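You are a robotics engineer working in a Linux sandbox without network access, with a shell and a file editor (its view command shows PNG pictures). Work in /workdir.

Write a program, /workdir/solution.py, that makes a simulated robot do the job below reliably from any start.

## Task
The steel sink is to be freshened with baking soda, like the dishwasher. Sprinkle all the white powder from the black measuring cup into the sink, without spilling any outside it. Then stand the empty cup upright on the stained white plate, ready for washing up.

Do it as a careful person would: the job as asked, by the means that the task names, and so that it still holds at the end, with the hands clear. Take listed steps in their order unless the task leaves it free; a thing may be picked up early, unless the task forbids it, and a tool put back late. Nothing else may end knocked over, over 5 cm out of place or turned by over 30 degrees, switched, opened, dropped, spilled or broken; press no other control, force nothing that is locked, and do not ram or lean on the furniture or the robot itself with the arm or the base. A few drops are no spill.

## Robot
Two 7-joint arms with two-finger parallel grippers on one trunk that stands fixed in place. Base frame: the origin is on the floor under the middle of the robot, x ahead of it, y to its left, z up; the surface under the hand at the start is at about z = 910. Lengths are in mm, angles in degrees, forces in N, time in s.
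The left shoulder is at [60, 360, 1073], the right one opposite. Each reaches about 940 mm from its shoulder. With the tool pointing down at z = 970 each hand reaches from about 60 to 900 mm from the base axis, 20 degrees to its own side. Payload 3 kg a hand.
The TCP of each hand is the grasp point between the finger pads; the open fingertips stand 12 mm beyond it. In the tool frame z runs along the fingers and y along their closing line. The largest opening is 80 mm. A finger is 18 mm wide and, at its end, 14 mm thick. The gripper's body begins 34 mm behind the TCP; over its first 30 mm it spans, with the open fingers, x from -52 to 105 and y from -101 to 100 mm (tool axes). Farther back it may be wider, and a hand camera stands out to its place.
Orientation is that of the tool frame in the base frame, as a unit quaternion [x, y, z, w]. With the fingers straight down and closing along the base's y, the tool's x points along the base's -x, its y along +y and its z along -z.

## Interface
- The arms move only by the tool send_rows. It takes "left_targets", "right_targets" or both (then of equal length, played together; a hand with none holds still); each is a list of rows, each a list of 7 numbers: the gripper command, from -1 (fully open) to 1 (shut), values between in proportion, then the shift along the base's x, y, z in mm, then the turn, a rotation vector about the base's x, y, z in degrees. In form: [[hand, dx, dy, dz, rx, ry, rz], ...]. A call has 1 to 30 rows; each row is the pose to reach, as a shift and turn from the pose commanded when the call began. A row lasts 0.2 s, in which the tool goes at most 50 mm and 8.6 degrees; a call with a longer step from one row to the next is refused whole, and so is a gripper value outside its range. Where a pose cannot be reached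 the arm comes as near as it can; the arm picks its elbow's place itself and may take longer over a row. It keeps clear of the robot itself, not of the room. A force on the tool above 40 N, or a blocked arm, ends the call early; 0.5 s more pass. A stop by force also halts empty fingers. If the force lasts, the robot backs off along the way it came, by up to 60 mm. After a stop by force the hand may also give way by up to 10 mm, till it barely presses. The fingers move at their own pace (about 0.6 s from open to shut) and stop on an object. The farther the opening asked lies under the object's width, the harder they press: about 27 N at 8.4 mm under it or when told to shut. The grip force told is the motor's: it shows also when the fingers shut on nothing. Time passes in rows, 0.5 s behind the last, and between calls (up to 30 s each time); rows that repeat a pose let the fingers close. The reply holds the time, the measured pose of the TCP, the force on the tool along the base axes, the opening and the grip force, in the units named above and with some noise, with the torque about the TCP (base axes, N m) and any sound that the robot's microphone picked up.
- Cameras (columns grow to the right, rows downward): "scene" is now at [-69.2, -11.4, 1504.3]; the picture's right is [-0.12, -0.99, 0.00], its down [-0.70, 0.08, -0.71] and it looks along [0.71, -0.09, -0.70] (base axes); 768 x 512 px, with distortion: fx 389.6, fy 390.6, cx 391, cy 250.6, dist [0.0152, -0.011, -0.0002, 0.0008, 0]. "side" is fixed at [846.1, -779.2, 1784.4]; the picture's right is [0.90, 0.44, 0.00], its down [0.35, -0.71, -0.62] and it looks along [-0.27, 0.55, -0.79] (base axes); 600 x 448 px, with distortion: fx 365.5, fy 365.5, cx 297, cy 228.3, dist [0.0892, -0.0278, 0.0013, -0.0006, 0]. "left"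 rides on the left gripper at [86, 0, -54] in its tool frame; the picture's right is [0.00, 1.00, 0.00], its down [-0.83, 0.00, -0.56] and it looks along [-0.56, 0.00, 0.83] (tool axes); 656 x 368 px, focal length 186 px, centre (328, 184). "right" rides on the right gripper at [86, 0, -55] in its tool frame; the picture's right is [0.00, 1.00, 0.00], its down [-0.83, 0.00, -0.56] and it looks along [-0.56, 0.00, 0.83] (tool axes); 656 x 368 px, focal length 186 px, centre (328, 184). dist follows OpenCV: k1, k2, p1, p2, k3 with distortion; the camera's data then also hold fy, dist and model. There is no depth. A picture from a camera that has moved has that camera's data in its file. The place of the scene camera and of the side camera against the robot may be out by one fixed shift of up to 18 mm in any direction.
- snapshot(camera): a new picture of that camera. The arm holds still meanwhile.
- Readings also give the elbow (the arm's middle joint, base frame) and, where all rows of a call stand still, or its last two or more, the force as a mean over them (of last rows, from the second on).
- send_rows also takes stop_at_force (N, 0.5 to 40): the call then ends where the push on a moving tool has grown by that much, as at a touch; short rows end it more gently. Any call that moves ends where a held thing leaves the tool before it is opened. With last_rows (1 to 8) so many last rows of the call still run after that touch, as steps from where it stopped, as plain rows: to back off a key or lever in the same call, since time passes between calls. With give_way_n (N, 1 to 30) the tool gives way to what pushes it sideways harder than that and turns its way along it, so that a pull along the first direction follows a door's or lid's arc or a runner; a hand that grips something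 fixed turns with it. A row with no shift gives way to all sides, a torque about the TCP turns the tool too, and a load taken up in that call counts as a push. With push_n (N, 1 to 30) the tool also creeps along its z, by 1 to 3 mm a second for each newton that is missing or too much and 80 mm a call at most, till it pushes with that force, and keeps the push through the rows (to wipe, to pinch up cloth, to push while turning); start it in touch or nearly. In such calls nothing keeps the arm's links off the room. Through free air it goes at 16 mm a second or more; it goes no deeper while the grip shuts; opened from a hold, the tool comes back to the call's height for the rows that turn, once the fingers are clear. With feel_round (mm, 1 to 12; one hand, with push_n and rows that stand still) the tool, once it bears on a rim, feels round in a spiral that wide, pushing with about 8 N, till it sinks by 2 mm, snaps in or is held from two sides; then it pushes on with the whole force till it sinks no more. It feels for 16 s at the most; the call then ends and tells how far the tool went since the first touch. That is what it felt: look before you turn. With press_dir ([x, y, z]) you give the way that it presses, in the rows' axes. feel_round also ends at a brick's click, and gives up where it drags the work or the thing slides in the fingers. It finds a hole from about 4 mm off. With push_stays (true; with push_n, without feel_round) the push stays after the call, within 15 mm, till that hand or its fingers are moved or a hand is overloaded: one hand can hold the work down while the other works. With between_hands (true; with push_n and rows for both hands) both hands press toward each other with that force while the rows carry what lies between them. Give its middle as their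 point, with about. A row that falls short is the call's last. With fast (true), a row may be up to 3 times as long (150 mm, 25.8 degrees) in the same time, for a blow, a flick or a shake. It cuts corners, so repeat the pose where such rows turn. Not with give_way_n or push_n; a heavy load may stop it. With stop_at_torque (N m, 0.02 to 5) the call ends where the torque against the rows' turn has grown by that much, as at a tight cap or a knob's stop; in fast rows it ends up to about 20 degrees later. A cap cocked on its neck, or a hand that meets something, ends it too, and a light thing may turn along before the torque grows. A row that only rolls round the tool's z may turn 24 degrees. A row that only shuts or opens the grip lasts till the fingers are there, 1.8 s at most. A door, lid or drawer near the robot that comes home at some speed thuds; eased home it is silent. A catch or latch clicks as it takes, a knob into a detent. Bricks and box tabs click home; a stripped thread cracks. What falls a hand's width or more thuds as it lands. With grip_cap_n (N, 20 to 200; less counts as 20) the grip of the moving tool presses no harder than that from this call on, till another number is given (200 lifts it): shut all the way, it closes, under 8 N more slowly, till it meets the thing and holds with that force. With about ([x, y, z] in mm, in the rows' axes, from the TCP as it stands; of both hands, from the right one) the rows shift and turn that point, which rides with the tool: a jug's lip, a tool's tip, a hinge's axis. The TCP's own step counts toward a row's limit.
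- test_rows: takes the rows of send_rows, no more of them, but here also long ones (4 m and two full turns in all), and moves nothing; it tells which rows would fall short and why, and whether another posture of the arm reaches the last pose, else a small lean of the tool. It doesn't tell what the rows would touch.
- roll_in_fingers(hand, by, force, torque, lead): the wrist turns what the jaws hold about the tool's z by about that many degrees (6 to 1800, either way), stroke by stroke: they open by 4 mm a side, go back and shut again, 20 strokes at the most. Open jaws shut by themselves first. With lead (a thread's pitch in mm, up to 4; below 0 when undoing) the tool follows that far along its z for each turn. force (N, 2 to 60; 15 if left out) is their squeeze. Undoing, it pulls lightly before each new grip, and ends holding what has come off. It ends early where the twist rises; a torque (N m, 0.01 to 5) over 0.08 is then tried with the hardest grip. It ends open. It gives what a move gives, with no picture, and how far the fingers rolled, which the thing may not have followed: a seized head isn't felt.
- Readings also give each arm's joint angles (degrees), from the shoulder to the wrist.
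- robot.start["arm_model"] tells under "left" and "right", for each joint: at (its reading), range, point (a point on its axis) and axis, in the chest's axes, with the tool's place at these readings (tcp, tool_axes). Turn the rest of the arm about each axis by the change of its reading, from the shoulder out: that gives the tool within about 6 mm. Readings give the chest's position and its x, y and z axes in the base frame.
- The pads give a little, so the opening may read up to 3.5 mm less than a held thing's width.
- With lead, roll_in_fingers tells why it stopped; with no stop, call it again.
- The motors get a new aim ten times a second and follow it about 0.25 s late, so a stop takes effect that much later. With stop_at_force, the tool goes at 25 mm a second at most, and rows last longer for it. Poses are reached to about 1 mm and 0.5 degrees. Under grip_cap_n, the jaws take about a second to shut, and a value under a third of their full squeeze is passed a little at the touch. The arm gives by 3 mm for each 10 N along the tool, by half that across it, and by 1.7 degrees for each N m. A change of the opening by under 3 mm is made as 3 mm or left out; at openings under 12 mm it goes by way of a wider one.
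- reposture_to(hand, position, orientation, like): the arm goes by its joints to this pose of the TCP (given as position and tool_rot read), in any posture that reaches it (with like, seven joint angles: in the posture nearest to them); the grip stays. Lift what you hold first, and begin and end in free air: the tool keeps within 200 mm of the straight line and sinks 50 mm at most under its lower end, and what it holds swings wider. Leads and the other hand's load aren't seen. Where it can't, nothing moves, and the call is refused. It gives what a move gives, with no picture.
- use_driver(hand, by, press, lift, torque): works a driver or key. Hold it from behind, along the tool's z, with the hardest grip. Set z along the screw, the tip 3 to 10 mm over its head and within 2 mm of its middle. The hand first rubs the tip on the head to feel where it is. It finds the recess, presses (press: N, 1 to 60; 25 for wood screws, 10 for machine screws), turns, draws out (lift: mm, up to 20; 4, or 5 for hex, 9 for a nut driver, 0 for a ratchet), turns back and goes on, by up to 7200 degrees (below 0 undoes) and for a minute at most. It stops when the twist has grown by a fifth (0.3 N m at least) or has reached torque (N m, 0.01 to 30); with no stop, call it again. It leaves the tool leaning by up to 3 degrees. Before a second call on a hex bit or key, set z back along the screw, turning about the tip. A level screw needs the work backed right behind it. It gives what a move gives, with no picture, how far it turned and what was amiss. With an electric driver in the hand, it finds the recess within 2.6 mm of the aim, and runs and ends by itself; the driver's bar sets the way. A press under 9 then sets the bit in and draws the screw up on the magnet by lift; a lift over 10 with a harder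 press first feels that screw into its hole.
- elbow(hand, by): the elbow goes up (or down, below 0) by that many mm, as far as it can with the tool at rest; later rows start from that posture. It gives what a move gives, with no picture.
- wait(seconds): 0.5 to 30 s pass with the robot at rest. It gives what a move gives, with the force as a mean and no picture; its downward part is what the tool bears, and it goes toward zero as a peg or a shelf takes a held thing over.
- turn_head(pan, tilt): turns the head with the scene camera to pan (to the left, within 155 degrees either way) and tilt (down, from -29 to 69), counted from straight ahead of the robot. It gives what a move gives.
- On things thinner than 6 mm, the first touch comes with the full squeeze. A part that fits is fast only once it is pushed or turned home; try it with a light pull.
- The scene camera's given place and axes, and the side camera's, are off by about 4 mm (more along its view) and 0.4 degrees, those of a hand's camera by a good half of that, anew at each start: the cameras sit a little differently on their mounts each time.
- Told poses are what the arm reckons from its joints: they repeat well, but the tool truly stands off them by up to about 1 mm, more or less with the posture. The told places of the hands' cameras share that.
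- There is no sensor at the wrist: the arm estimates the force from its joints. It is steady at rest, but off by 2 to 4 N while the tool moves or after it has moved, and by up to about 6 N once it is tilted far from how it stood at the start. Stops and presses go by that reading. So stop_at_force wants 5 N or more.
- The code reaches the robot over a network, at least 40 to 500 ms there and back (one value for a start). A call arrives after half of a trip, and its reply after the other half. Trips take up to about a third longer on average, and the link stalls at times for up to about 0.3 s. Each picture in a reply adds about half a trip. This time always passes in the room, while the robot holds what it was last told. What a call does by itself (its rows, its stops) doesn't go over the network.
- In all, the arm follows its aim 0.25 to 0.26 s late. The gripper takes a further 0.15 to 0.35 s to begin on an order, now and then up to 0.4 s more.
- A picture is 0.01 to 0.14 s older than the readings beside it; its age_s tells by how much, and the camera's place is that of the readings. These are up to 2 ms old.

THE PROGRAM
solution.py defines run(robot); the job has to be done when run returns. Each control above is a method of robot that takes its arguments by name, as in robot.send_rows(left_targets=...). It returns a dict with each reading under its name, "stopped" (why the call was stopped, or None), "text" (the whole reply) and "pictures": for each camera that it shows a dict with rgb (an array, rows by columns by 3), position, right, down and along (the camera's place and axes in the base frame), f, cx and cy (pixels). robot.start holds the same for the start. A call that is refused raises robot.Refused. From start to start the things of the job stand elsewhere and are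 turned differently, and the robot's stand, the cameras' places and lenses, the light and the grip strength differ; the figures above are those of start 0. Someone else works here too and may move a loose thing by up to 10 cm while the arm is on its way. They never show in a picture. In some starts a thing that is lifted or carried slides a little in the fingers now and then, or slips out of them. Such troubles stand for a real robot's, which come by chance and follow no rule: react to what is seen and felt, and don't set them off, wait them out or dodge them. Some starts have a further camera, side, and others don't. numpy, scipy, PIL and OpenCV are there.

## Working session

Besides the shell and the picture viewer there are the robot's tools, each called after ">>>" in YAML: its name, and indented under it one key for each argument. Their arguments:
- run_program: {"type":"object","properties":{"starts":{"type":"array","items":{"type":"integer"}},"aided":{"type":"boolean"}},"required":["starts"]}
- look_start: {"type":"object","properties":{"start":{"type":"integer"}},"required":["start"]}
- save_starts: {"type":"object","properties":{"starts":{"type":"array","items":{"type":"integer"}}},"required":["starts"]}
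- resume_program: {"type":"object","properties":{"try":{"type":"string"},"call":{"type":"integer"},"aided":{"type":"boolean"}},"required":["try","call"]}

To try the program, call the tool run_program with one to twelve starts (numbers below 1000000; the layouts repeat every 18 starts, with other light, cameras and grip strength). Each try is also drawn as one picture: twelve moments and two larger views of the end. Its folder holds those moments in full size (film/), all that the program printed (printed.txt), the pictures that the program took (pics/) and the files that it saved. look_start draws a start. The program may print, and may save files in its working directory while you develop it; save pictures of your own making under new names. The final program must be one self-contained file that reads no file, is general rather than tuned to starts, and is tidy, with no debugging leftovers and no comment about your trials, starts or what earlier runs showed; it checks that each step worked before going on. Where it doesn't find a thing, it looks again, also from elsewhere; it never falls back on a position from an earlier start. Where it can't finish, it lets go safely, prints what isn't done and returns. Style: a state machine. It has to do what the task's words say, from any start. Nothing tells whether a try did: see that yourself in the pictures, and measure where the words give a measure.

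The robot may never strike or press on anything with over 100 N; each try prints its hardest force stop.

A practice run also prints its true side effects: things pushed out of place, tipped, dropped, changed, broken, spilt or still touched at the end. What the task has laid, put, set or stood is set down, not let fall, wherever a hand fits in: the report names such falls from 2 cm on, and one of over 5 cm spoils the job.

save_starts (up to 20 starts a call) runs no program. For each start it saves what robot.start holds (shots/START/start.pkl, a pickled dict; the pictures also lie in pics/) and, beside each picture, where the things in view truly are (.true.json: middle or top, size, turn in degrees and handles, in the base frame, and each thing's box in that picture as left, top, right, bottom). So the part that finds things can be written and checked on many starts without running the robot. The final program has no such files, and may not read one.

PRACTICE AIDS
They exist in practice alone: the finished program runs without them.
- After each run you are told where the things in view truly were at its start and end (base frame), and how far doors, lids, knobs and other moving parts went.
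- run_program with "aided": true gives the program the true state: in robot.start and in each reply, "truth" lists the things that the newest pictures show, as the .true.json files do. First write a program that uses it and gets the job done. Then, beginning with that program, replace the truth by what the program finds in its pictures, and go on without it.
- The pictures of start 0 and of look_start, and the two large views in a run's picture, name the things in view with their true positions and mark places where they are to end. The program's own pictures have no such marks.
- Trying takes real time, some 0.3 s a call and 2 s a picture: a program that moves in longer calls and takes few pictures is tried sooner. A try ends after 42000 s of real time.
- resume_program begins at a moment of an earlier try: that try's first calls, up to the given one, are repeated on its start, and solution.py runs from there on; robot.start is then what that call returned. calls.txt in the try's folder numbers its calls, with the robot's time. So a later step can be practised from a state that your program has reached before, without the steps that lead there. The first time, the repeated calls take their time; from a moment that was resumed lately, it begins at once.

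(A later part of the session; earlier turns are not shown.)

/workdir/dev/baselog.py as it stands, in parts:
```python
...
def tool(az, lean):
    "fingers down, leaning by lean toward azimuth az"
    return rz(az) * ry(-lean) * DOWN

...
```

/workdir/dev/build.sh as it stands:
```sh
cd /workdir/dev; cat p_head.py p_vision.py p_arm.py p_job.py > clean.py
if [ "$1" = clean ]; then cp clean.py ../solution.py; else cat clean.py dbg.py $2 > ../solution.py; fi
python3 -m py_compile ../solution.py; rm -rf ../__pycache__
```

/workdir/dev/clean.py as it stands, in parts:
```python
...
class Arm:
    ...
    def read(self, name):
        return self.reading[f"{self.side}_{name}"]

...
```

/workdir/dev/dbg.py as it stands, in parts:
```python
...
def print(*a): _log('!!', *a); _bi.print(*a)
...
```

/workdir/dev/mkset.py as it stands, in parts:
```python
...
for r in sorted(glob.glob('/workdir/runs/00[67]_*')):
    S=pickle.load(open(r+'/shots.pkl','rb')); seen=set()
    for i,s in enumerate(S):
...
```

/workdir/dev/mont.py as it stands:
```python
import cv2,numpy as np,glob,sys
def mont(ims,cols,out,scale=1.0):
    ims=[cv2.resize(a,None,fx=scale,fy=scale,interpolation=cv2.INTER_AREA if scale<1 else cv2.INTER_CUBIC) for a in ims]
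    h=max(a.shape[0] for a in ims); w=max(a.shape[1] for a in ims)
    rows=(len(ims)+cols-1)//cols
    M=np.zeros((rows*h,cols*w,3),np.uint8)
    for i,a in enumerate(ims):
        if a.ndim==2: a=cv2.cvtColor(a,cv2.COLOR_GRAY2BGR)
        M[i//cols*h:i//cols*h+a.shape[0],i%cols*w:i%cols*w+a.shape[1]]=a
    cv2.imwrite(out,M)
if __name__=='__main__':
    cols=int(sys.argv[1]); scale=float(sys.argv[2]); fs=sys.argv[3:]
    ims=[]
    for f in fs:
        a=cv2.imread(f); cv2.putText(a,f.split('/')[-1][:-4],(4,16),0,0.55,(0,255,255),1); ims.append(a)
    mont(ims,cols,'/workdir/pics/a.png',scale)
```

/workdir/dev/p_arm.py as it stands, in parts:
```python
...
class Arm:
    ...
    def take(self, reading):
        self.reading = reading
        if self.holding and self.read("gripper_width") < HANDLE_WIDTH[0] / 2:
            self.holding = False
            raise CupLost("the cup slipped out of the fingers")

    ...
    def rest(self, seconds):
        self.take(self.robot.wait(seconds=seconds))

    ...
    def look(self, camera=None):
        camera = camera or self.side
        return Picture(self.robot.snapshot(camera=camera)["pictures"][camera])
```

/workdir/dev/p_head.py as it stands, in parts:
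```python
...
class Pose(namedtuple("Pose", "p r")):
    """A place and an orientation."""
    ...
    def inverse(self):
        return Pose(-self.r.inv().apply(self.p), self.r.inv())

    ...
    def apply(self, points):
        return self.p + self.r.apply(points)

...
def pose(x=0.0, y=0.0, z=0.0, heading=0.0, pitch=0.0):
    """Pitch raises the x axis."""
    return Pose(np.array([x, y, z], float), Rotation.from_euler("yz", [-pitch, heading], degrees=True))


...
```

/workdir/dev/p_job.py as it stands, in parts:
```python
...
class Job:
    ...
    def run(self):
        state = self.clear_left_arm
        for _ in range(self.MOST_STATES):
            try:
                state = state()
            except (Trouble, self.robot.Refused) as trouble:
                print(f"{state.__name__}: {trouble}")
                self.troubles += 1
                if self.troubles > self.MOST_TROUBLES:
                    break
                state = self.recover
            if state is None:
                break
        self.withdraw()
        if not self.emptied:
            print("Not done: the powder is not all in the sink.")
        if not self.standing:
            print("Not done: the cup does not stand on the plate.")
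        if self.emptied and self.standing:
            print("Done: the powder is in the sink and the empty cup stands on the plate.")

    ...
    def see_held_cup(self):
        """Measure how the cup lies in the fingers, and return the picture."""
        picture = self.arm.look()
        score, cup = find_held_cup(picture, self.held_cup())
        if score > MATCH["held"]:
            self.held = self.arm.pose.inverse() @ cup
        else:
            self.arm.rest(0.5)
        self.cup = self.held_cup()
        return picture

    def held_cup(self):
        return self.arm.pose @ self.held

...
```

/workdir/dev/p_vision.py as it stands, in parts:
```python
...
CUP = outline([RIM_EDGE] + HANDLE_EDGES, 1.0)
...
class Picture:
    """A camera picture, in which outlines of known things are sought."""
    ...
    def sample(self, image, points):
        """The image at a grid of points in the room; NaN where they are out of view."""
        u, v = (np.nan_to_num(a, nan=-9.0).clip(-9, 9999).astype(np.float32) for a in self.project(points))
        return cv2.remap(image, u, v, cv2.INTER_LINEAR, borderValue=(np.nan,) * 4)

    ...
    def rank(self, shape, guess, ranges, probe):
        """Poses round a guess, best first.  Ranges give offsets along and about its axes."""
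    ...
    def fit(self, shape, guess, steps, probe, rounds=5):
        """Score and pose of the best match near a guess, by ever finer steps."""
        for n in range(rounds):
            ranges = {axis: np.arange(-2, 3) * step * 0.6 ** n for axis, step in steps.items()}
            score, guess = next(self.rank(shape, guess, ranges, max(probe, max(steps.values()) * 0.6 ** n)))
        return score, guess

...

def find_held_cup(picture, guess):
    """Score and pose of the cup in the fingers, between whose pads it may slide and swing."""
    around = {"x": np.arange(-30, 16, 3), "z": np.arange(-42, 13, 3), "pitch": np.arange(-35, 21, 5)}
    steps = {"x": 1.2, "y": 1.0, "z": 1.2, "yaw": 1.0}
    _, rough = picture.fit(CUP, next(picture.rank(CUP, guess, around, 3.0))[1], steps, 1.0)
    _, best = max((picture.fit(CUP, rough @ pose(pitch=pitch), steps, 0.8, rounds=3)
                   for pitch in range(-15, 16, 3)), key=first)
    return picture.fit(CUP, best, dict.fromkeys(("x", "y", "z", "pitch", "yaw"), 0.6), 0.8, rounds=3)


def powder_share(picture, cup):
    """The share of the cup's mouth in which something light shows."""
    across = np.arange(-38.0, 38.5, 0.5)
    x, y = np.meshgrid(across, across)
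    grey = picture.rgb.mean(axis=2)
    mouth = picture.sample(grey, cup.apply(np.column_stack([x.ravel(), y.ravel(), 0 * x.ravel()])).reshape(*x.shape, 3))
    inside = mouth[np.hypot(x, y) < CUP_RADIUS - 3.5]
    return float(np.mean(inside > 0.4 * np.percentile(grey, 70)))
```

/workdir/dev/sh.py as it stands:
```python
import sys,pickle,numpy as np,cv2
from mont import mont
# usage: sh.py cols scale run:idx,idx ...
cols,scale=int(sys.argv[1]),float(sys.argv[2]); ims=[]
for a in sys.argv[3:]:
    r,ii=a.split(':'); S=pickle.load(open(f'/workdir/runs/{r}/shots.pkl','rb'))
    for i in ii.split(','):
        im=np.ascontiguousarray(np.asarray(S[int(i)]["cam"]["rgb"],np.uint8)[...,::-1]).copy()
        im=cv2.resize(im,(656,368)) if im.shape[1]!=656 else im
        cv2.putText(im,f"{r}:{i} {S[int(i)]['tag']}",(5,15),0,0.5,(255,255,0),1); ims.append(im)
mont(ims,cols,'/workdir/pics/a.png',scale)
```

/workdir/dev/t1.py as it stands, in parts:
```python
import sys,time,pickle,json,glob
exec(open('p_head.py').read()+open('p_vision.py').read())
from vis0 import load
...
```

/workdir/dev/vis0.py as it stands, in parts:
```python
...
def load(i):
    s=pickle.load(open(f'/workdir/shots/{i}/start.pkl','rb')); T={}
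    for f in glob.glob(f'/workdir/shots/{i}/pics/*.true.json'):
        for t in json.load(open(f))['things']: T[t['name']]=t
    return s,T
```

```bash
cd /workdir/runs && grep -E 'STATE|shot|find_|!!|left the' 008_start11/log.txt | sed -n 12,62p | cut -c1-150; echo; grep -E 'STATE (lift|regrip|carry|pour)|inhand' 008_start1/log.txt | head -14 | cut -c1-150; echo; grep -E 'STATE (lift|regrip|carry|pour|leave)|inhand' 008_start12/log.txt | cut -c1-150; cd ../dev; python3 sh.py 2 1 008_start11:4,5,6,7
```

```text
  shot 2 right  TRUE c[643, -86, 938] yaw-118 t0
    find_cup 0.47 [653, -62, 965] h-118 t0 
  shot 3 right  TRUE c[643, -86, 938] yaw-118 t0
    find_cup 0.46 [653, -63, 965] h-118 t0 
STATE lift Grip(flip=1, lean=0, roll=0)
STATE turn_cup 
  send_rows t25.8 [450, -64, 988] j [13, -4, 24, 136, 2, 47, 22] ez 1393 F [-0.5, -1.1, -1.2] w 0.0 32.1 stopped in row 13 (right hand): the held thin
!! turn_cup: the cup slipped out of the fingers
STATE recover 
STATE inspect 
  shot 4 right  TRUE c[488, -67, 938] yaw-157 t0
    find_cup 0.24 [512, -54, 965] h122 t0 
STATE survey 
  shot 5 right  TRUE c[488, -67, 938] yaw-157 t0
    find_cup 0.67 [512, -53, 965] h-157 t0 
    find_plate 0.82 [448, -363, 930] h0 t0 
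    find_sink 0.71 [646, 288, 910] h-0 t0 
STATE inspect 
  shot 6 right  TRUE c[488, -67, 938] yaw-157 t0
    find_cup 0.68 [512, -54, 965] h-157 t0 
    find_plate 0.84 [452, -362, 930] h0 t0 
STATE grasp 
  shot 7 right  TRUE c[488, -67, 938] yaw-157 t0
    find_cup 0.83 [517, -57, 965] h-157 t0 
  shot 8 right  TRUE c[488, -67, 938] yaw-157 t0
    find_cup 0.83 [517, -57, 965] h-157 t0 
STATE lift Grip(flip=0, lean=20, roll=0)
  shot 9 right  TRUE c[487, -69, 947] yaw-156 t0 inhand [-26, -1, 7]
    find_held_cup 0.73 [516, -58, 978] h-156 t1 inhand [-25, 1, 5]
STATE regrip 
STATE inspect 
  shot 10 right  TRUE c[488, -68, 938] yaw-156 t0
    find_cup 0.60 [514, -59, 965] h-156 t0 
    find_plate 0.84 [452, -368, 930] h0 t0 
STATE grasp 
  shot 11 right  TRUE c[488, -68, 938] yaw-156 t0
    find_cup 0.83 [516, -57, 965] h-157 t0 
  shot 12 right  TRUE c[488, -68, 938] yaw-156 t0
    find_cup 0.84 [516, -57, 965] h-156 t0 
STATE lift Grip(flip=0, lean=20, roll=0)
  shot 13 right  TRUE c[488, -69, 967] yaw-155 t0 inhand [-19, 1, -11]
    find_held_cup 0.70 [515, -58, 998] h-155 t2 inhand [-19, 2, -11]
STATE carry_to_sink 
  shot 14 right  TRUE c[467, -40, 966] yaw161 t2 inhand [-19, 1, -10]
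    find_held_cup 0.70 [495, -51, 996] h161 t1 inhand [-19, 2, -11]
STATE pour 
  shot 15 right  TRUE c[519, 123, 965] yaw161 t2 inhand [-19, 1, -10]
    find_held_cup 0.68 [547, 111, 994] h161 t0 inhand [-19, 2, -10]
  shot 16 right  TRUE c[500, 171, 1003] yaw146 t37 inhand [-17, 1, -10]
    find_held_cup 0.64 [534, 147, 1009] h146 t35 inhand [-18, 2, -11]
  shot 17 right  TRUE c[528, 214, 1041] yaw117 t70 inhand [-18, 1, -10]

STATE lift Grip(flip=1, lean=0, roll=0)
STATE lift Grip(flip=0, lean=20, roll=0)
  shot 7 right  TRUE c[516, -98, 967] yaw-178 t0 inhand [-15, 0, -10]
    find_held_cup 0.58 [549, -96, 1000] h178 t16 inhand [-1, -4, -32]
STATE carry_to_sink 
  shot 8 right  TRUE c[525, -92, 955] yaw160 t16 inhand [-16, 1, -10]
    find_held_cup 0.62 [547, -99, 996] h157 t1 inhand [1, -4, -34]
STATE regrip 
STATE lift Grip(flip=0, lean=20, roll=0)
  shot 12 right  TRUE c[534, -95, 967] yaw160 t0 inhand [-15, 0, -10]
    find_held_cup 0.69 [558, -104, 1000] h159 t1 inhand [-17, -1, -15]
STATE carry_to_sink 
  shot 13 right  TRUE c[523, -89, 963] yaw159 t1 inhand [-15, 0, -10]
    find_held_cup 0.68 [548, -98, 995] h159 t0 inhand [-17, -1, -15]

STATE lift Grip(flip=1, lean=0, roll=0)
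STATE lift Grip(flip=0, lean=20, roll=0)
  shot 7 right  TRUE c[521, -53, 968] yaw179 t0 inhand [-16, 1, -11]
    find_held_cup 0.64 [549, -54, 1000] h179 t1 inhand [-17, 2, -14]
STATE carry_to_sink 
  shot 8 right  TRUE c[520, -40, 963] yaw162 t1 inhand [-16, 1, -10]
    find_held_cup 0.69 [547, -50, 994] h162 t1 inhand [-16, 2, -15]
STATE pour 
  shot 9 right  TRUE c[570, 122, 963] yaw161 t1 inhand [-16, 1, -10]
    find_held_cup 0.69 [597, 112, 995] h161 t0 inhand [-16, 3, -14]
  shot 10 right  TRUE c[550, 172, 999] yaw147 t36 inhand [-16, 1, -10]
    find_held_cup 0.66 [584, 148, 1008] h147 t35 inhand [-16, 2, -14]
  shot 11 right  TRUE c[577, 213, 1038] yaw118 t68 inhand [-16, 0, -10]
    find_held_cup 0.69 [593, 176, 1023] h118 t68 inhand [-16, 2, -14]
  shot 12 right  TRUE c[598, 216, 1085] yaw-83 t106 inhand [-16, 1, -11]
    find_held_cup 0.65 [601, 194, 1049] h-83 t106 inhand [-15, 2, -14]
  shot 13 right  TRUE c[605, 211, 1129] yaw-85 t140 inhand [-16, 1, -10]
    find_held_cup 0.78 [604, 213, 1087] h-85 t140 inhand [-16, 2, -14]
STATE leave_sink 
  shot 14 right  TRUE c[570, 124, 963] yaw162 t1 inhand [-16, 1, -11]
    find_held_cup 0.65 [597, 113, 995] h162 t0 inhand [-16, 2, -15]
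  shot 15 right  TRUE c[521, -39, 963] yaw161 t1 inhand [-16, 0, -11]
    find_held_cup 0.70 [547, -50, 995] h161 t0 inhand [-16, 2, -15]
STATE carry_to_plate 
  shot 16 right  TRUE c[510, -272, 979] yaw179 t0 inhand [-17, 0, -10]
    find_held_cup 0.57 [546, -275, 1011] h-179 t19 inhand [3, 5, -35]
  shot 17 right  TRUE c[526, -405, 968] yaw112 t19 inhand [-17, 0, -10]
    find_held_cup 0.73 [531, -422, 1007] h111 t19 inhand [-15, 2, -14]
  shot 18 right  TRUE c[525, -400, 959] yaw111 t0 inhand [-16, 1, -10]
    find_held_cup 0.71 [533, -428, 991] h111 t2 inhand [-15, 2, -14]
```

View /workdir/pics/a.png

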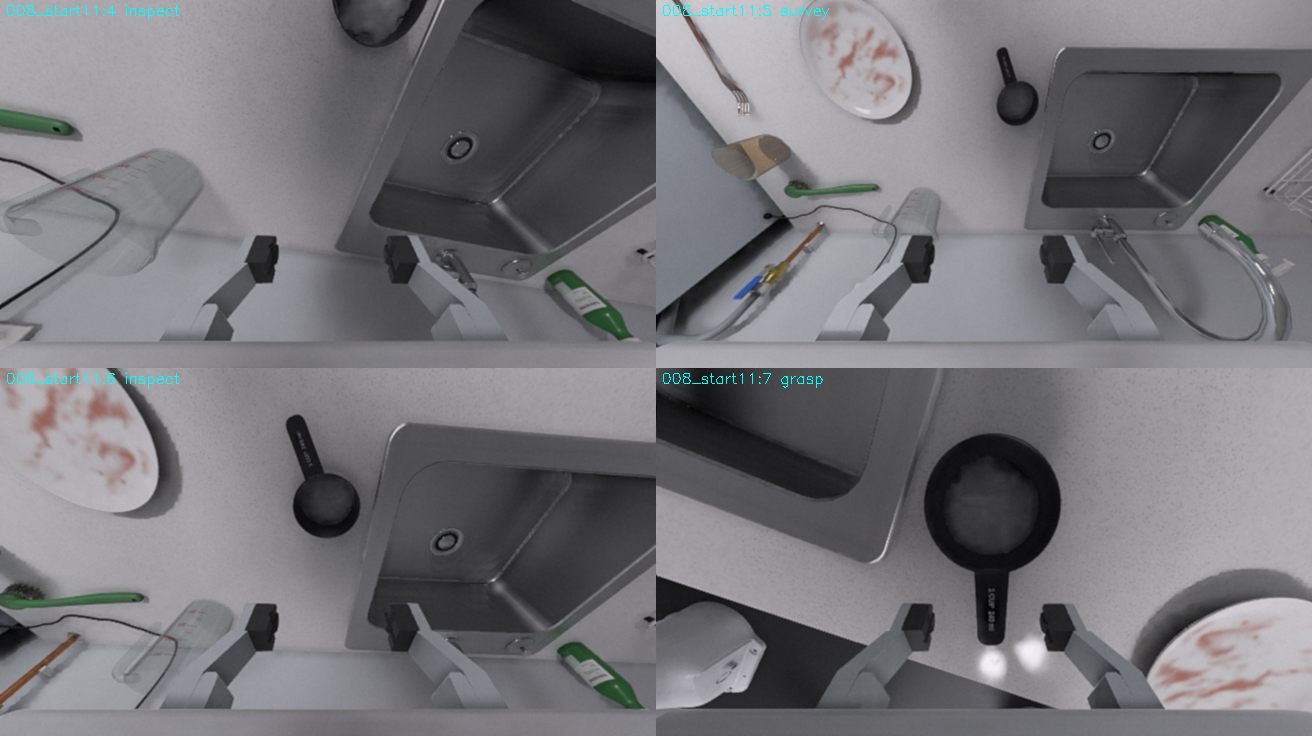

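```bash
cd /workdir/dev && cat > t11.py <<'E'
import sys,pickle,glob
exec(open('p_head.py').read()+open('p_vision.py').read())
from mont import mont
ims=[]
for r in sorted(glob.glob(sys.argv[1])):
    S=pickle.load(open(r+'/shots.pkl','rb'))
    L=[s for s in S if s['tag'] in('pour','leave_sink')][:6]
    for s in L:
        im=np.asarray(s['cam']['rgb'],np.float32)[10:260,203:453,::-1]
        im=(255*(im/255)**0.6).astype(np.uint8).copy(); cv2.putText(im,r.split('start')[1],(2,14),0,0.5,(0,255,255),1); ims.append(im)
mont(ims,6,'/workdir/pics/a.png',0.85)
E
python3 t11.py '/workdir/runs/008*'
```

```text
(no output)
```

View /workdir/pics/a.png

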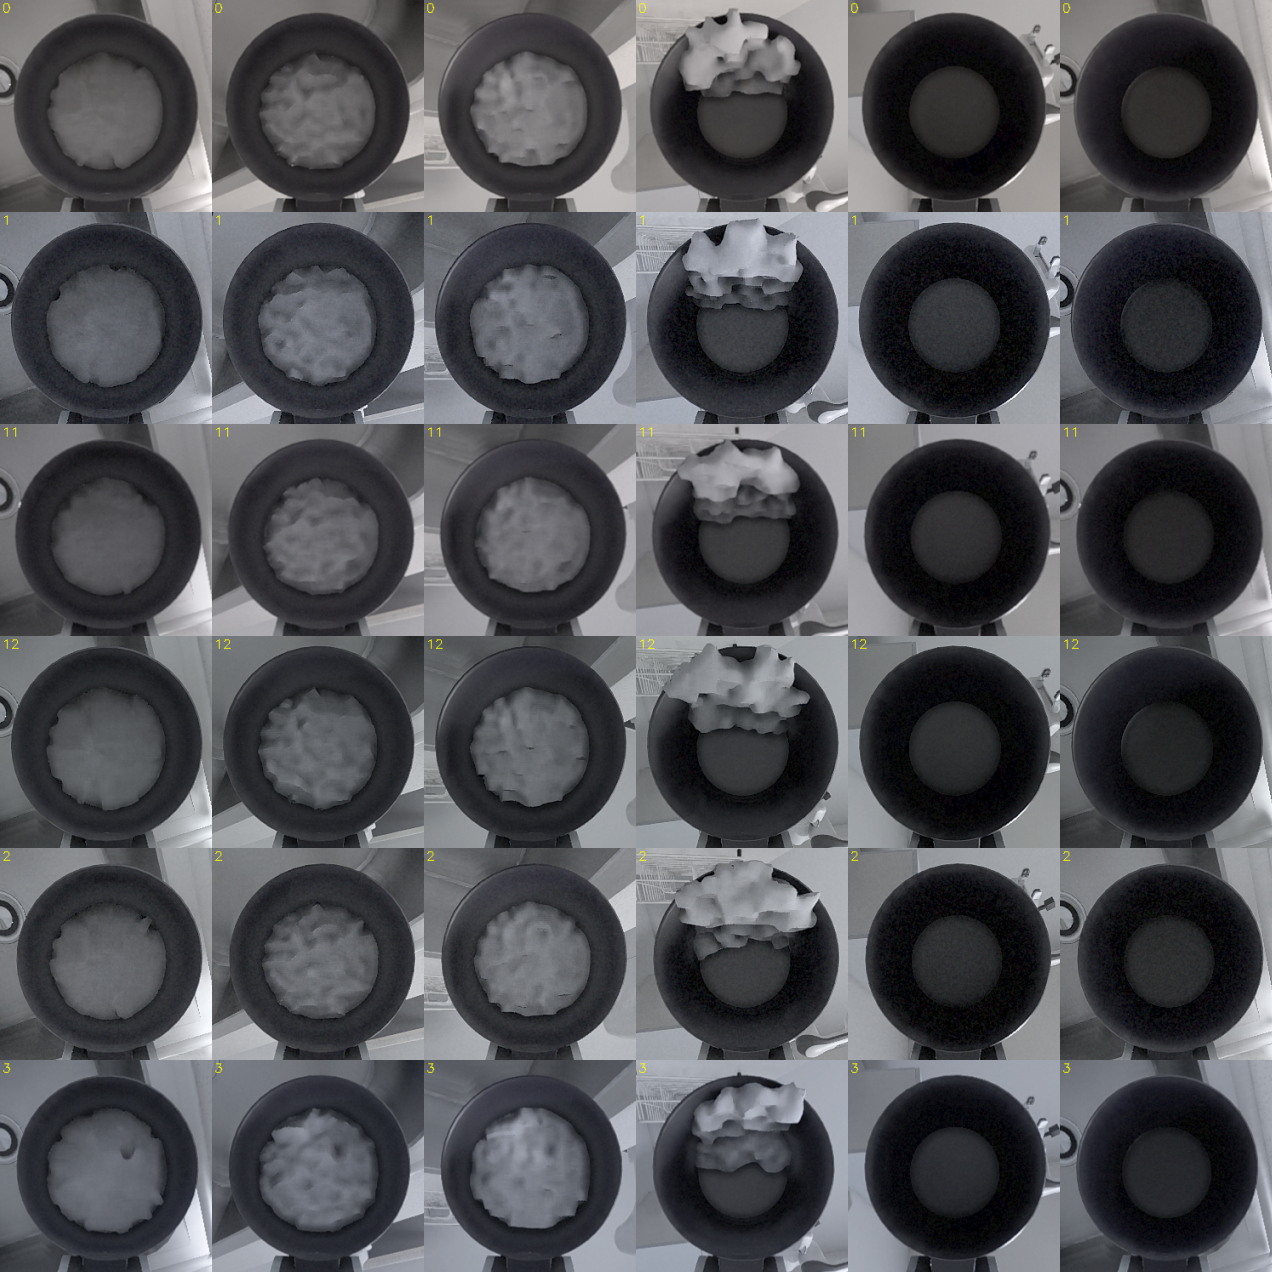

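```bash
cd /workdir/dev && python3 - <<'E'
s=open('p_vision.py').read()
old=s[s.index('def find_held_cup'):s.index('def powder_share')]
new='''def find_held_cup(picture, guess, grip_point):
    """Score and pose of the cup in the fingers, between whose pads its handle may slide and swing."""
    slides = {"x": np.arange(-33, 16, 3), "z": np.arange(-27, 16, 3)}
    pivot = pose(*guess.inverse().apply(grip_point))
    fits = []
    for swing in range(-18, 37, 3):
        rough = next(picture.rank(CUP, guess @ pivot @ pose(pitch=swing) @ pivot.inverse(), slides, 3.0))[1]
        score, cup = picture.fit(CUP, rough, {"x": 1.2, "y": 1.2, "z": 1.2, "yaw": 1.2}, 0.8, rounds=3)
        fits.append((score * (abs(cup.inverse().apply(grip_point)[2]) < 19), cup))
    return picture.fit(CUP, max(fits, key=first)[1], dict.fromkeys(("x", "y", "z", "pitch", "yaw"), 0.6), 0.8, rounds=3)


'''
s=s.replace(old,new)
open('p_vision.py','w').write(s)
s=open('p_job.py').read()
s=s.replace("find_held_cup(picture, self.held_cup())","find_held_cup(picture, self.held_cup(), self.arm.pose.p)")
open('p_job.py','w').write(s)
E
cat > t12.py <<'E'
import sys,pickle,glob,time
exec(open('p_head.py').read()+open('p_vision.py').read())
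nom=Pose(np.array([55.,0,-7]),Rotation.from_euler("XYZ",[0,200,0],degrees=True)).inverse()
for r in sorted(glob.glob(sys.argv[1]))[int(sys.argv[2])::2]:
    S=pickle.load(open(r+'/shots.pkl','rb')); E=[]; pw=[]; T=[]
    for i,s in enumerate(S):
        if not s['holding'] : continue
        P=Picture(s['cam']); tool=Pose(s['p'],Rotation.from_quat(s['q'])); t=time.process_time()
        sc,C=find_held_cup(P,tool@nom,tool.p); T.append(time.process_time()-t)
        tr=s['truth']['measuring cup']
        e=tool.r.inv().apply(C.apply([75.5,0,-3])-tr['handles'][0]); E.append([*e,C.tilt-tr['tilt'],sc])
        if s['tag'] in('pour','leave_sink'):
            a=np.arange(-38,38.5,.5); x,y=np.meshgrid(a,a); g=P.rgb.mean(2)
            m=P.sample(g,C.apply(np.column_stack([x.ravel(),y.ravel(),0*x.ravel()])).reshape(*x.shape,3)); rr=np.hypot(x,y)
            pw.append((int(np.percentile(g,70)),int(np.median(m[rr<10])),int(np.percentile(m[rr<37],99.8))))
    E=np.array(E); print(r.split('/')[-1],len(E),'min',E.min(0).round(1),'max',E.max(0).round(1),'t%.1f'%max(T),pw[:6])
E
python3 t12.py '/workdir/runs/008*' 0 & python3 t12.py '/workdir/runs/008*' 1; wait
```

```text
008_start0 12 min [-4.7 -0.4 -3.7 -0.6  0.6] max [-1.6  1.  -2.1  0.3  0.8] t0.7 [(126, 59, 64), (124, 63, 72), (126, 83, 106), (130, 25, 156), (130, 16, 18), (128, 15, 18)]
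008_start11 13 min [-0.6  1.  -2.1 -2.2  0.6] max [1.5 2.  0.5 2.  0.7] t0.7 [(100, 45, 49), (128, 63, 73), (109, 69, 81), (117, 23, 150), (123, 15, 19), (109, 12, 14)]
008_start2 12 min [-0.7  0.7 -1.3 -2.3  0.6] max [0.6 2.6 1.3 1.9 0.8] t0.6 [(125, 59, 65), (127, 65, 77), (119, 77, 90), (120, 24, 160), (117, 14, 18), (120, 14, 17)]
008_start1 14 min [-2.8 -1.  -5.7 -1.   0.6] max [-0.7 -0.1 -4.8  0.7  0.8] t0.7 [(117, 56, 65), (140, 71, 83), (108, 70, 87), (133, 26, 173), (142, 19, 24), (122, 14, 19)]
008_start12 12 min [-0.6  0.8 -4.4 -0.9  0.6] max [ 1.4  1.9 -2.9  1.5  0.8] t0.7 [(105, 52, 58), (116, 57, 68), (97, 62, 78), (114, 22, 135), (117, 15, 17), (103, 10, 16)]
008_start3 14 min [-3.9 -1.5 -2.8 -1.2  0.6] max [-1.7 -0.2 -0.4  0.5  0.8] t0.6 [(106, 64, 68), (123, 67, 95), (109, 80, 123), (124, 23, 153), (121, 14, 17), (112, 12, 14)]
```

```bash
cd /workdir/dev && python3 - <<'E'
s=open('p_vision.py').read()
s=s.replace("inside > 0.4 * np.percentile","inside > 0.3 * np.percentile")
open('p_vision.py','w').write(s)
s=open('p_arm.py').read()
s=s.replace('''        return Picture(self.robot.snapshot(camera=camera)["pictures"][camera])''','''        self.take(self.robot.snapshot(camera=camera))
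        return Picture(self.reading["pictures"][camera])''')
open('p_arm.py','w').write(s)
s=open('p_job.py').read()
s=s.replace('''        else:
            self.arm.rest(0.5)
        self.cup = self.held_cup()''','''        self.cup = self.held_cup()''')
s=s.replace('''                if self.troubles > self.MOST_TROUBLES:
                    break
''','''                if self.troubles > self.MOST_TROUBLES:
                    break
                if isinstance(trouble, CupLost):
                    self.cup = self.held_cup()
''')
open('p_job.py','w').write(s)
E
bash build.sh
```

```text
(no output)
```

>>> run_program:
  starts: [4,5,6,7,8,9,10,13,14,15,16,17]
  aided: true

```text
start 4: the program crashed; ended at 7 s after 3 calls; force stops 0; side effects: none; picture: runs/009_start4/film.png
truly, at the start (base frame, mm): measuring cup middle [568.0, -219.0, 938.0], turned -10.0 degrees; sink bowl middle [696.0, 285.0, 752.0], turned -90.0 degrees; used side plate middle [651.0, -495.0, 920.0], turned -179.0 degrees; tap spout middle [852.0, 285.0, 1182.0], turned to 0.0 degrees (shut 0.0, open 60.0); measuring jug middle [850.0, -315.0, 982.0], turned -90.0 degrees; dishwasher plug middle [988.0, -420.0, 1130.0], turned -90.0 degrees; used tumbler middle [680.0, -650.0, 956.0], turned -90.0 degrees; used fork middle [500.0, -650.0, 921.0], turned 0.0 degrees; dish brush middle [800.0, -550.0, 930.0], turned -90.0 degrees
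truly, at the end (base frame, mm): measuring cup middle [568.0, -219.0, 938.0], turned -10.0 degrees; sink bowl middle [696.0, 285.0, 752.0], turned -90.0 degrees; used side plate middle [651.0, -495.0, 920.0], turned -179.0 degrees
truly, parts that move: tap spout turns from 0 (shut) to 60 (open) degrees: 0 at the start, 0 to 0 on the way, 0 at the end
Traceback (most recent call last):
  File "solution.py", line 857, in run
    Job(r).run()
    ~~~~~~~~~~^^
  File "solution.py", line 453, in run
    state = state()
  File "solution.py", line 831, in g
    _JOB[0] = self; _ST[0] = n; _log('STATE', n, self.grip if n == 'lift' else ''); return f(self)
                                                                                           ~^^^^^^
  File "solution.py", line 503, in inspect
    heading = np.clip(self.arm.stance[3], bearing(offset) - 30, bearing(offset) + 130)
                      ^^^^^^^^^^^^^^^
  File "solution.py", line 340, in stance
    return stance_of(self.pose, self.heading)
                     ^^^^^^^^^
  File "solution.py", line 336, in pose
    return Pose(np.array(self.read("position"), float), Rotation.from_quat(self.read("tool_rot")))
                         ~~~~~~~~~^^^^^^^^^^^^
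  File "solution.py", line 332, in read
    return self.reading[f"{self.side}_{name}"]
           ~~~~~~~~~~~~^^^^^^^^^^^^^^^^^^^^^^^
KeyError: 'right_position'

start 5: the program crashed; ended at 7 s after 3 calls; force stops 0; side effects: none; picture: runs/009_start5/film.png
truly, at the start (base frame, mm): measuring cup middle [785.0, -97.0, 938.0], turned 171.0 degrees; sink bowl middle [747.0, 285.0, 752.0], turned -90.0 degrees; used side plate middle [638.0, -467.0, 920.0], turned 8.0 degrees; measuring jug middle [900.0, -315.0, 982.0], turned -90.0 degrees
truly, at the end (base frame, mm): measuring cup middle [785.0, -97.0, 938.0], turned 171.0 degrees; sink bowl middle [747.0, 285.0, 752.0], turned -90.0 degrees; used side plate middle [638.0, -467.0, 920.0], turned 8.0 degrees
Traceback (most recent call last):
  File "solution.py", line 857, in run
    Job(r).run()
    ~~~~~~~~~~^^
  File "solution.py", line 453, in run
    state = state()
  File "solution.py", line 831, in g
    _JOB[0] = self; _ST[0] = n; _log('STATE', n, self.grip if n == 'lift' else ''); return f(self)
                                                                                           ~^^^^^^
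  File "solution.py", line 503, in inspect
    heading = np.clip(self.arm.stance[3], bearing(offset) - 30, bearing(offset) + 130)
                      ^^^^^^^^^^^^^^^
  File "solution.py", line 340, in stance
    return stance_of(self.pose, self.heading)
                     ^^^^^^^^^
  File "solution.py", line 336, in pose
    return Pose(np.array(self.read("position"), float), Rotation.from_quat(self.read("tool_rot")))
                         ~~~~~~~~~^^^^^^^^^^^^
  File "solution.py", line 332, in read
    return self.reading[f"{self.side}_{name}"]
           ~~~~~~~~~~~~^^^^^^^^^^^^^^^^^^^^^^^
KeyError: 'right_position'

start 6: the program crashed; ended at 7 s after 3 calls; force stops 0; side effects: none; picture: runs/009_start6/film.png
truly, at the start (base frame, mm): measuring cup middle [704.0, -168.0, 938.0], turned 124.0 degrees; sink bowl middle [697.0, 285.0, 752.0], turned -90.0 degrees; used side plate middle [633.0, -465.0, 920.0], turned -10.0 degrees; tap spout middle [852.0, 285.0, 1182.0], turned to 0.0 degrees (shut 0.0, open 60.0); tap lever middle [930.0, 225.0, 982.0], turned to 0.0 degrees (shut 0.0, open 40.0); used fork middle [500.0, -650.0, 921.0], turned 0.0 degrees; measuring jug middle [850.0, -315.0, 982.0], turned -90.0 degrees; used tumbler middle [680.0, -650.0, 956.0], turned -90.0 degrees; top drawer middle [626.0, -444.0, 787.0], slid to 0.0 (shut 0.0, open 475.0)
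truly, at the end (base frame, mm): measuring cup middle [704.0, -168.0, 938.0], turned 124.0 degrees; sink bowl middle [697.0, 285.0, 752.0], turned -90.0 degrees; used side plate middle [633.0, -465.0, 920.0], turned -10.0 degrees
truly, parts that move: tap spout turns from 0 (shut) to 60 (open) degrees: 0 at the start, 0 to 0 on the way, 0 at the end; tap lever turns from 0 (shut) to 40 (open) degrees: 0 at the start, 0 to 0 on the way, 0 at the end; top drawer slides from 0 (shut) to 475 (open) mm: 0 at the start, 0 to 0 on the way, 0 at the end
Traceback (most recent call last):
  File "solution.py", line 857, in run
    Job(r).run()
    ~~~~~~~~~~^^
  File "solution.py", line 453, in run
    state = state()
  File "solution.py", line 831, in g
    _JOB[0] = self; _ST[0] = n; _log('STATE', n, self.grip if n == 'lift' else ''); return f(self)
                                                                                           ~^^^^^^
  File "solution.py", line 503, in inspect
    heading = np.clip(self.arm.stance[3], bearing(offset) - 30, bearing(offset) + 130)
                      ^^^^^^^^^^^^^^^
  File "solution.py", line 340, in stance
    return stance_of(self.pose, self.heading)
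                     ^^^^^^^^^
  File "solution.py", line 336, in pose
    return Pose(np.array(self.read("position"), float), Rotation.from_quat(self.read("tool_rot")))
                         ~~~~~~~~~^^^^^^^^^^^^
  File "solution.py", line 332, in read
    return self.reading[f"{self.side}_{name}"]
           ~~~~~~~~~~~~^^^^^^^^^^^^^^^^^^^^^^^
KeyError: 'right_position'

start 7: the program crashed; ended at 6 s after 3 calls; force stops 0; side effects: none; picture: runs/009_start7/film.png
truly, at the start (base frame, mm): measuring cup middle [771.0, -121.0, 938.0], turned 175.0 degrees; sink bowl middle [746.0, 285.0, 752.0], turned -90.0 degrees; used side plate middle [575.0, -390.0, 920.0], turned 66.0 degrees; tap spout middle [902.0, 285.0, 1182.0], turned to 0.0 degrees (shut 0.0, open 60.0)
truly, at the end (base frame, mm): measuring cup middle [771.0, -121.0, 938.0], turned 175.0 degrees; sink bowl middle [746.0, 285.0, 752.0], turned -90.0 degrees; used side plate middle [575.0, -390.0, 920.0], turned 66.0 degrees
truly, parts that move: tap spout turns from 0 (shut) to 60 (open) degrees: 0 at the start, 0 to 0 on the way, 0 at the end
Traceback (most recent call last):
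  File "solution.py", line 857, in run
    Job(r).run()
    ~~~~~~~~~~^^
  File "solution.py", line 453, in run
    state = state()
  File "solution.py", line 831, in g
    _JOB[0] = self; _ST[0] = n; _log('STATE', n, self.grip if n == 'lift' else ''); return f(self)
                                                                                           ~^^^^^^
  File "solution.py", line 503, in inspect
    heading = np.clip(self.arm.stance[3], bearing(offset) - 30, bearing(offset) + 130)
                      ^^^^^^^^^^^^^^^
  File "solution.py", line 340, in stance
    return stance_of(self.pose, self.heading)
                     ^^^^^^^^^
  File "solution.py", line 336, in pose
    return Pose(np.array(self.read("position"), float), Rotation.from_quat(self.read("tool_rot")))
                         ~~~~~~~~~^^^^^^^^^^^^
  File "solution.py", line 332, in read
    return self.reading[f"{self.side}_{name}"]
           ~~~~~~~~~~~~^^^^^^^^^^^^^^^^^^^^^^^
KeyError: 'right_position'

start 8: the program crashed; ended at 6 s after 3 calls; force stops 0; side effects: none; picture: runs/009_start8/film.png
truly, at the start (base frame, mm): measuring cup middle [633.0, -40.0, 938.0], turned 35.0 degrees; sink bowl middle [697.0, 285.0, 752.0], turned -90.0 degrees; used side plate middle [563.0, -448.0, 920.0], turned 63.0 degrees; tap spout middle [852.0, 285.0, 1182.0], turned to 0.0 degrees (shut 0.0, open 60.0); measuring jug middle [850.0, -315.0, 982.0], turned -90.0 degrees
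truly, at the end (base frame, mm): measuring cup middle [633.0, -40.0, 938.0], turned 35.0 degrees; sink bowl middle [697.0, 285.0, 752.0], turned -90.0 degrees; used side plate middle [563.0, -448.0, 920.0], turned 63.0 degrees
truly, parts that move: tap spout turns from 0 (shut) to 60 (open) degrees: 0 at the start, 0 to 0 on the way, 0 at the end
Traceback (most recent call last):
  File "solution.py", line 857, in run
    Job(r).run()
    ~~~~~~~~~~^^
  File "solution.py", line 453, in run
    state = state()
  File "solution.py", line 831, in g
    _JOB[0] = self; _ST[0] = n; _log('STATE', n, self.grip if n == 'lift' else ''); return f(self)
                                                                                           ~^^^^^^
  File "solution.py", line 503, in inspect
    heading = np.clip(self.arm.stance[3], bearing(offset) - 30, bearing(offset) + 130)
                      ^^^^^^^^^^^^^^^
  File "solution.py", line 340, in stance
    return stance_of(self.pose, self.heading)
                     ^^^^^^^^^
  File "solution.py", line 336, in pose
    return Pose(np.array(self.read("position"), float), Rotation.from_quat(self.read("tool_rot")))
                         ~~~~~~~~~^^^^^^^^^^^^
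  File "solution.py", line 332, in read
    return self.reading[f"{self.side}_{name}"]
           ~~~~~~~~~~~~^^^^^^^^^^^^^^^^^^^^^^^
KeyError: 'right_position'

start 9: the program crashed; ended at 6 s after 3 calls; force stops 0; side effects: none; picture: runs/009_start9/film.png
truly, at the start (base frame, mm): measuring cup middle [754.0, -22.0, 938.0], turned 73.0 degrees; sink bowl middle [697.0, 335.0, 752.0], turned -90.0 degrees; used side plate middle [523.0, -331.0, 920.0], turned -45.0 degrees; tap spout middle [852.0, 335.0, 1182.0], turned to 0.0 degrees (shut 0.0, open 60.0); tap lever middle [930.0, 275.0, 982.0], turned to 0.0 degrees (shut 0.0, open 40.0); measuring jug middle [850.0, -265.0, 982.0], turned -90.0 degrees
truly, at the end (base frame, mm): measuring cup middle [754.0, -22.0, 938.0], turned 73.0 degrees; sink bowl middle [697.0, 335.0, 752.0], turned -90.0 degrees; used side plate middle [523.0, -331.0, 920.0], turned -45.0 degrees
truly, parts that move: tap spout turns from 0 (shut) to 60 (open) degrees: 0 at the start, 0 to 0 on the way, 0 at the end; tap lever turns from 0 (shut) to 40 (open) degrees: 0 at the start, 0 to 0 on the way, 0 at the end
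Traceback (most recent call last):
  File "solution.py", line 857, in run
    Job(r).run()
    ~~~~~~~~~~^^
  File "solution.py", line 453, in run
    state = state()
  File "solution.py", line 831, in g
    _JOB[0] = self; _ST[0] = n; _log('STATE', n, self.grip if n == 'lift' else ''); return f(self)
                                                                                           ~^^^^^^
  File "solution.py", line 503, in inspect
    heading = np.clip(self.arm.stance[3], bearing(offset) - 30, bearing(offset) + 130)
                      ^^^^^^^^^^^^^^^
  File "solution.py", line 340, in stance
    return stance_of(self.pose, self.heading)
                     ^^^^^^^^^
  File "solution.py", line 336, in pose
    return Pose(np.array(self.read("position"), float), Rotation.from_quat(self.read("tool_rot")))
                         ~~~~~~~~~^^^^^^^^^^^^
  File "solution.py", line 332, in read
    return self.reading[f"{self.side}_{name}"]
           ~~~~~~~~~~~~^^^^^^^^^^^^^^^^^^^^^^^
KeyError: 'right_position'

start 10: the program crashed; ended at 7 s after 3 calls; force stops 0; side effects: none; picture: runs/009_start10/film.png
truly, at the start (base frame, mm): measuring cup middle [567.0, -96.0, 938.0], turned 145.0 degrees; sink bowl middle [647.0, 235.0, 752.0], turned -90.0 degrees; used side plate middle [583.0, -451.0, 920.0], turned -95.0 degrees; tap spout middle [802.0, 235.0, 1182.0], turned to 0.0 degrees (shut 0.0, open 60.0); measuring jug middle [800.0, -365.0, 982.0], turned -90.0 degrees
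truly, at the end (base frame, mm): measuring cup middle [567.0, -96.0, 938.0], turned 145.0 degrees; sink bowl middle [647.0, 235.0, 752.0], turned -90.0 degrees; used side plate middle [583.0, -451.0, 920.0], turned -95.0 degrees
truly, parts that move: tap spout turns from 0 (shut) to 60 (open) degrees: 0 at the start, 0 to 0 on the way, 0 at the end
Traceback (most recent call last):
  File "solution.py", line 857, in run
    Job(r).run()
    ~~~~~~~~~~^^
  File "solution.py", line 453, in run
    state = state()
  File "solution.py", line 831, in g
    _JOB[0] = self; _ST[0] = n; _log('STATE', n, self.grip if n == 'lift' else ''); return f(self)
                                                                                           ~^^^^^^
  File "solution.py", line 503, in inspect
    heading = np.clip(self.arm.stance[3], bearing(offset) - 30, bearing(offset) + 130)
                      ^^^^^^^^^^^^^^^
  File "solution.py", line 340, in stance
    return stance_of(self.pose, self.heading)
                     ^^^^^^^^^
  File "solution.py", line 336, in pose
    return Pose(np.array(self.read("position"), float), Rotation.from_quat(self.read("tool_rot")))
                         ~~~~~~~~~^^^^^^^^^^^^
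  File "solution.py", line 332, in read
    return self.reading[f"{self.side}_{name}"]
           ~~~~~~~~~~~~^^^^^^^^^^^^^^^^^^^^^^^
KeyError: 'right_position'

start 13: the program crashed; ended at 8 s after 3 calls; force stops 0; side effects: none; picture: runs/009_start13/film.png
truly, at the start (base frame, mm): measuring cup middle [621.0, -113.0, 938.0], turned 83.0 degrees; sink bowl middle [747.0, 285.0, 752.0], turned -90.0 degrees; used side plate middle [631.0, -452.0, 920.0], turned -77.0 degrees; tap spout middle [902.0, 285.0, 1182.0], turned to 0.0 degrees (shut 0.0, open 60.0); used fork middle [550.0, -650.0, 921.0], turned 0.0 degrees; measuring jug middle [900.0, -315.0, 982.0], turned -90.0 degrees
truly, at the end (base frame, mm): measuring cup middle [621.0, -113.0, 938.0], turned 83.0 degrees; sink bowl middle [747.0, 285.0, 752.0], turned -90.0 degrees; used side plate middle [631.0, -452.0, 920.0], turned -77.0 degrees
truly, parts that move: tap spout turns from 0 (shut) to 60 (open) degrees: 0 at the start, 0 to 0 on the way, 0 at the end
Traceback (most recent call last):
  File "solution.py", line 857, in run
    Job(r).run()
    ~~~~~~~~~~^^
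  File "solution.py", line 453, in run
    state = state()
  File "solution.py", line 831, in g
    _JOB[0] = self; _ST[0] = n; _log('STATE', n, self.grip if n == 'lift' else ''); return f(self)
                                                                                           ~^^^^^^
  File "solution.py", line 503, in inspect
    heading = np.clip(self.arm.stance[3], bearing(offset) - 30, bearing(offset) + 130)
                      ^^^^^^^^^^^^^^^
  File "solution.py", line 340, in stance
    return stance_of(self.pose, self.heading)
                     ^^^^^^^^^
  File "solution.py", line 336, in pose
    return Pose(np.array(self.read("position"), float), Rotation.from_quat(self.read("tool_rot")))
                         ~~~~~~~~~^^^^^^^^^^^^
  File "solution.py", line 332, in read
    return self.reading[f"{self.side}_{name}"]
           ~~~~~~~~~~~~^^^^^^^^^^^^^^^^^^^^^^^
KeyError: 'right_position'

start 14: the program crashed; ended at 7 s after 3 calls; force stops 0; side effects: none; picture: runs/009_start14/film.png
truly, at the start (base frame, mm): measuring cup middle [771.0, -119.0, 938.0], turned 127.0 degrees; sink bowl middle [647.0, 235.0, 752.0], turned -90.0 degrees; used side plate middle [568.0, -389.0, 920.0], turned -57.0 degrees; tap spout middle [802.0, 235.0, 1182.0], turned to 0.0 degrees (shut 0.0, open 60.0); measuring jug middle [800.0, -365.0, 982.0], turned -90.0 degrees; dishwasher plug middle [938.0, -470.0, 1130.0], turned -90.0 degrees; tap lever middle [880.0, 175.0, 982.0], turned to 0.0 degrees (shut 0.0, open 40.0)
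truly, at the end (base frame, mm): measuring cup middle [771.0, -119.0, 938.0], turned 127.0 degrees; sink bowl middle [647.0, 235.0, 752.0], turned -90.0 degrees; used side plate middle [568.0, -389.0, 920.0], turned -57.0 degrees
truly, parts that move: tap spout turns from 0 (shut) to 60 (open) degrees: 0 at the start, 0 to 0 on the way, 0 at the end; tap lever turns from 0 (shut) to 40 (open) degrees: 0 at the start, 0 to 0 on the way, 0 at the end
Traceback (most recent call last):
  File "solution.py", line 857, in run
    Job(r).run()
    ~~~~~~~~~~^^
  File "solution.py", line 453, in run
    state = state()
  File "solution.py", line 831, in g
    _JOB[0] = self; _ST[0] = n; _log('STATE', n, self.grip if n == 'lift' else ''); return f(self)
                                                                                           ~^^^^^^
  File "solution.py", line 503, in inspect
    heading = np.clip(self.arm.stance[3], bearing(offset) - 30, bearing(offset) + 130)
                      ^^^^^^^^^^^^^^^
  File "solution.py", line 340, in stance
    return stance_of(self.pose, self.heading)
                     ^^^^^^^^^
  File "solution.py", line 336, in pose
    return Pose(np.array(self.read("position"), float), Rotation.from_quat(self.read("tool_rot")))
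                         ~~~~~~~~~^^^^^^^^^^^^
  File "solution.py", line 332, in read
    return self.reading[f"{self.side}_{name}"]
           ~~~~~~~~~~~~^^^^^^^^^^^^^^^^^^^^^^^
KeyError: 'right_position'

start 15: the program crashed; ended at 7 s after 3 calls; force stops 0; side effects: none; picture: runs/009_start15/film.png
truly, at the start (base frame, mm): measuring cup middle [436.0, -82.0, 938.0], turned 113.0 degrees; sink bowl middle [696.0, 285.0, 752.0], turned -90.0 degrees; used side plate middle [488.0, -445.0, 920.0], turned -90.0 degrees; tap spout middle [852.0, 285.0, 1182.0], turned to 0.0 degrees (shut 0.0, open 60.0); tap lever middle [930.0, 225.0, 982.0], turned to 0.0 degrees (shut 0.0, open 40.0); measuring jug middle [850.0, -315.0, 982.0], turned -90.0 degrees
truly, at the end (base frame, mm): measuring cup middle [436.0, -82.0, 938.0], turned 113.0 degrees; sink bowl middle [696.0, 285.0, 752.0], turned -90.0 degrees; used side plate middle [488.0, -445.0, 920.0], turned -90.0 degrees
truly, parts that move: tap spout turns from 0 (shut) to 60 (open) degrees: 0 at the start, 0 to 0 on the way, 0 at the end; tap lever turns from 0 (shut) to 40 (open) degrees: 0 at the start, 0 to 0 on the way, 0 at the end
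Traceback (most recent call last):
  File "solution.py", line 857, in run
    Job(r).run()
    ~~~~~~~~~~^^
  File "solution.py", line 453, in run
    state = state()
  File "solution.py", line 831, in g
    _JOB[0] = self; _ST[0] = n; _log('STATE', n, self.grip if n == 'lift' else ''); return f(self)
                                                                                           ~^^^^^^
  File "solution.py", line 503, in inspect
    heading = np.clip(self.arm.stance[3], bearing(offset) - 30, bearing(offset) + 130)
                      ^^^^^^^^^^^^^^^
  File "solution.py", line 340, in stance
    return stance_of(self.pose, self.heading)
                     ^^^^^^^^^
  File "solution.py", line 336, in pose
    return Pose(np.array(self.read("position"), float), Rotation.from_quat(self.read("tool_rot")))
                         ~~~~~~~~~^^^^^^^^^^^^
  File "solution.py", line 332, in read
    return self.reading[f"{self.side}_{name}"]
           ~~~~~~~~~~~~^^^^^^^^^^^^^^^^^^^^^^^
KeyError: 'right_position'

start 16: the program crashed; ended at 7 s after 3 calls; force stops 0; side effects: none; picture: runs/009_start16/film.png
truly, at the start (base frame, mm): measuring cup middle [461.0, -133.0, 938.0], turned -137.0 degrees; sink bowl middle [696.0, 235.0, 752.0], turned -90.0 degrees; used side plate middle [576.0, -473.0, 920.0], turned 7.0 degrees; tap spout middle [852.0, 235.0, 1182.0], turned to 0.0 degrees (shut 0.0, open 60.0); measuring jug middle [850.0, -365.0, 982.0], turned -90.0 degrees; used fork middle [500.0, -700.0, 921.0], turned 0.0 degrees; used tumbler middle [680.0, -700.0, 956.0], turned -90.0 degrees; top drawer middle [627.0, -494.0, 787.0], slid to 0.0 (shut 0.0, open 475.0); dish brush middle [800.0, -600.0, 930.0],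 turned -90.0 degrees
truly, at the end (base frame, mm): measuring cup middle [461.0, -133.0, 938.0], turned -137.0 degrees; sink bowl middle [696.0, 235.0, 752.0], turned -90.0 degrees; used side plate middle [576.0, -473.0, 920.0], turned 7.0 degrees
truly, parts that move: tap spout turns from 0 (shut) to 60 (open) degrees: 0 at the start, 0 to 0 on the way, 0 at the end; top drawer slides from 0 (shut) to 475 (open) mm: 0 at the start, 0 to 0 on the way, 0 at the end
Traceback (most recent call last):
  File "solution.py", line 857, in run
    Job(r).run()
    ~~~~~~~~~~^^
  File "solution.py", line 453, in run
    state = state()
  File "solution.py", line 831, in g
    _JOB[0] = self; _ST[0] = n; _log('STATE', n, self.grip if n == 'lift' else ''); return f(self)
                                                                                           ~^^^^^^
  File "solution.py", line 503, in inspect
    heading = np.clip(self.arm.stance[3], bearing(offset) - 30, bearing(offset) + 130)
                      ^^^^^^^^^^^^^^^
  File "solution.py", line 340, in stance
    return stance_of(self.pose, self.heading)
                     ^^^^^^^^^
  File "solution.py", line 336, in pose
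    return Pose(np.array(self.read("position"), float), Rotation.from_quat(self.read("tool_rot")))
                         ~~~~~~~~~^^^^^^^^^^^^
  File "solution.py", line 332, in read
    return self.reading[f"{self.side}_{name}"]
           ~~~~~~~~~~~~^^^^^^^^^^^^^^^^^^^^^^^
KeyError: 'right_position'

start 17: the program crashed; ended at 7 s after 3 calls; force stops 0; side effects: none; picture: runs/009_start17/film.png
truly, at the start (base frame, mm): measuring cup middle [664.0, -128.0, 938.0], turned -45.0 degrees; sink bowl middle [647.0, 235.0, 752.0], turned -90.0 degrees; used side plate middle [481.0, -408.0, 920.0], turned 21.0 degrees; tap spout middle [802.0, 235.0, 1182.0], turned to 0.0 degrees (shut 0.0, open 60.0); measuring jug middle [800.0, -365.0, 982.0], turned -90.0 degrees
truly, at the end (base frame, mm): measuring cup middle [664.0, -128.0, 938.0], turned -45.0 degrees; sink bowl middle [647.0, 235.0, 752.0], turned -90.0 degrees; used side plate middle [481.0, -408.0, 920.0], turned 21.0 degrees
truly, parts that move: tap spout turns from 0 (shut) to 60 (open) degrees: 0 at the start, 0 to 0 on the way, 0 at the end
Traceback (most recent call last):
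  File "solution.py", line 857, in run
    Job(r).run()
    ~~~~~~~~~~^^
  File "solution.py", line 453, in run
    state = state()
  File "solution.py", line 831, in g
    _JOB[0] = self; _ST[0] = n; _log('STATE', n, self.grip if n == 'lift' else ''); return f(self)
                                                                                           ~^^^^^^
  File "solution.py", line 503, in inspect
    heading = np.clip(self.arm.stance[3], bearing(offset) - 30, bearing(offset) + 130)
                      ^^^^^^^^^^^^^^^
  File "solution.py", line 340, in stance
    return stance_of(self.pose, self.heading)
                     ^^^^^^^^^
  File "solution.py", line 336, in pose
    return Pose(np.array(self.read("position"), float), Rotation.from_quat(self.read("tool_rot")))
                         ~~~~~~~~~^^^^^^^^^^^^
  File "solution.py", line 332, in read
    return self.reading[f"{self.side}_{name}"]
           ~~~~~~~~~~~~^^^^^^^^^^^^^^^^^^^^^^^
KeyError: 'right_position'
```

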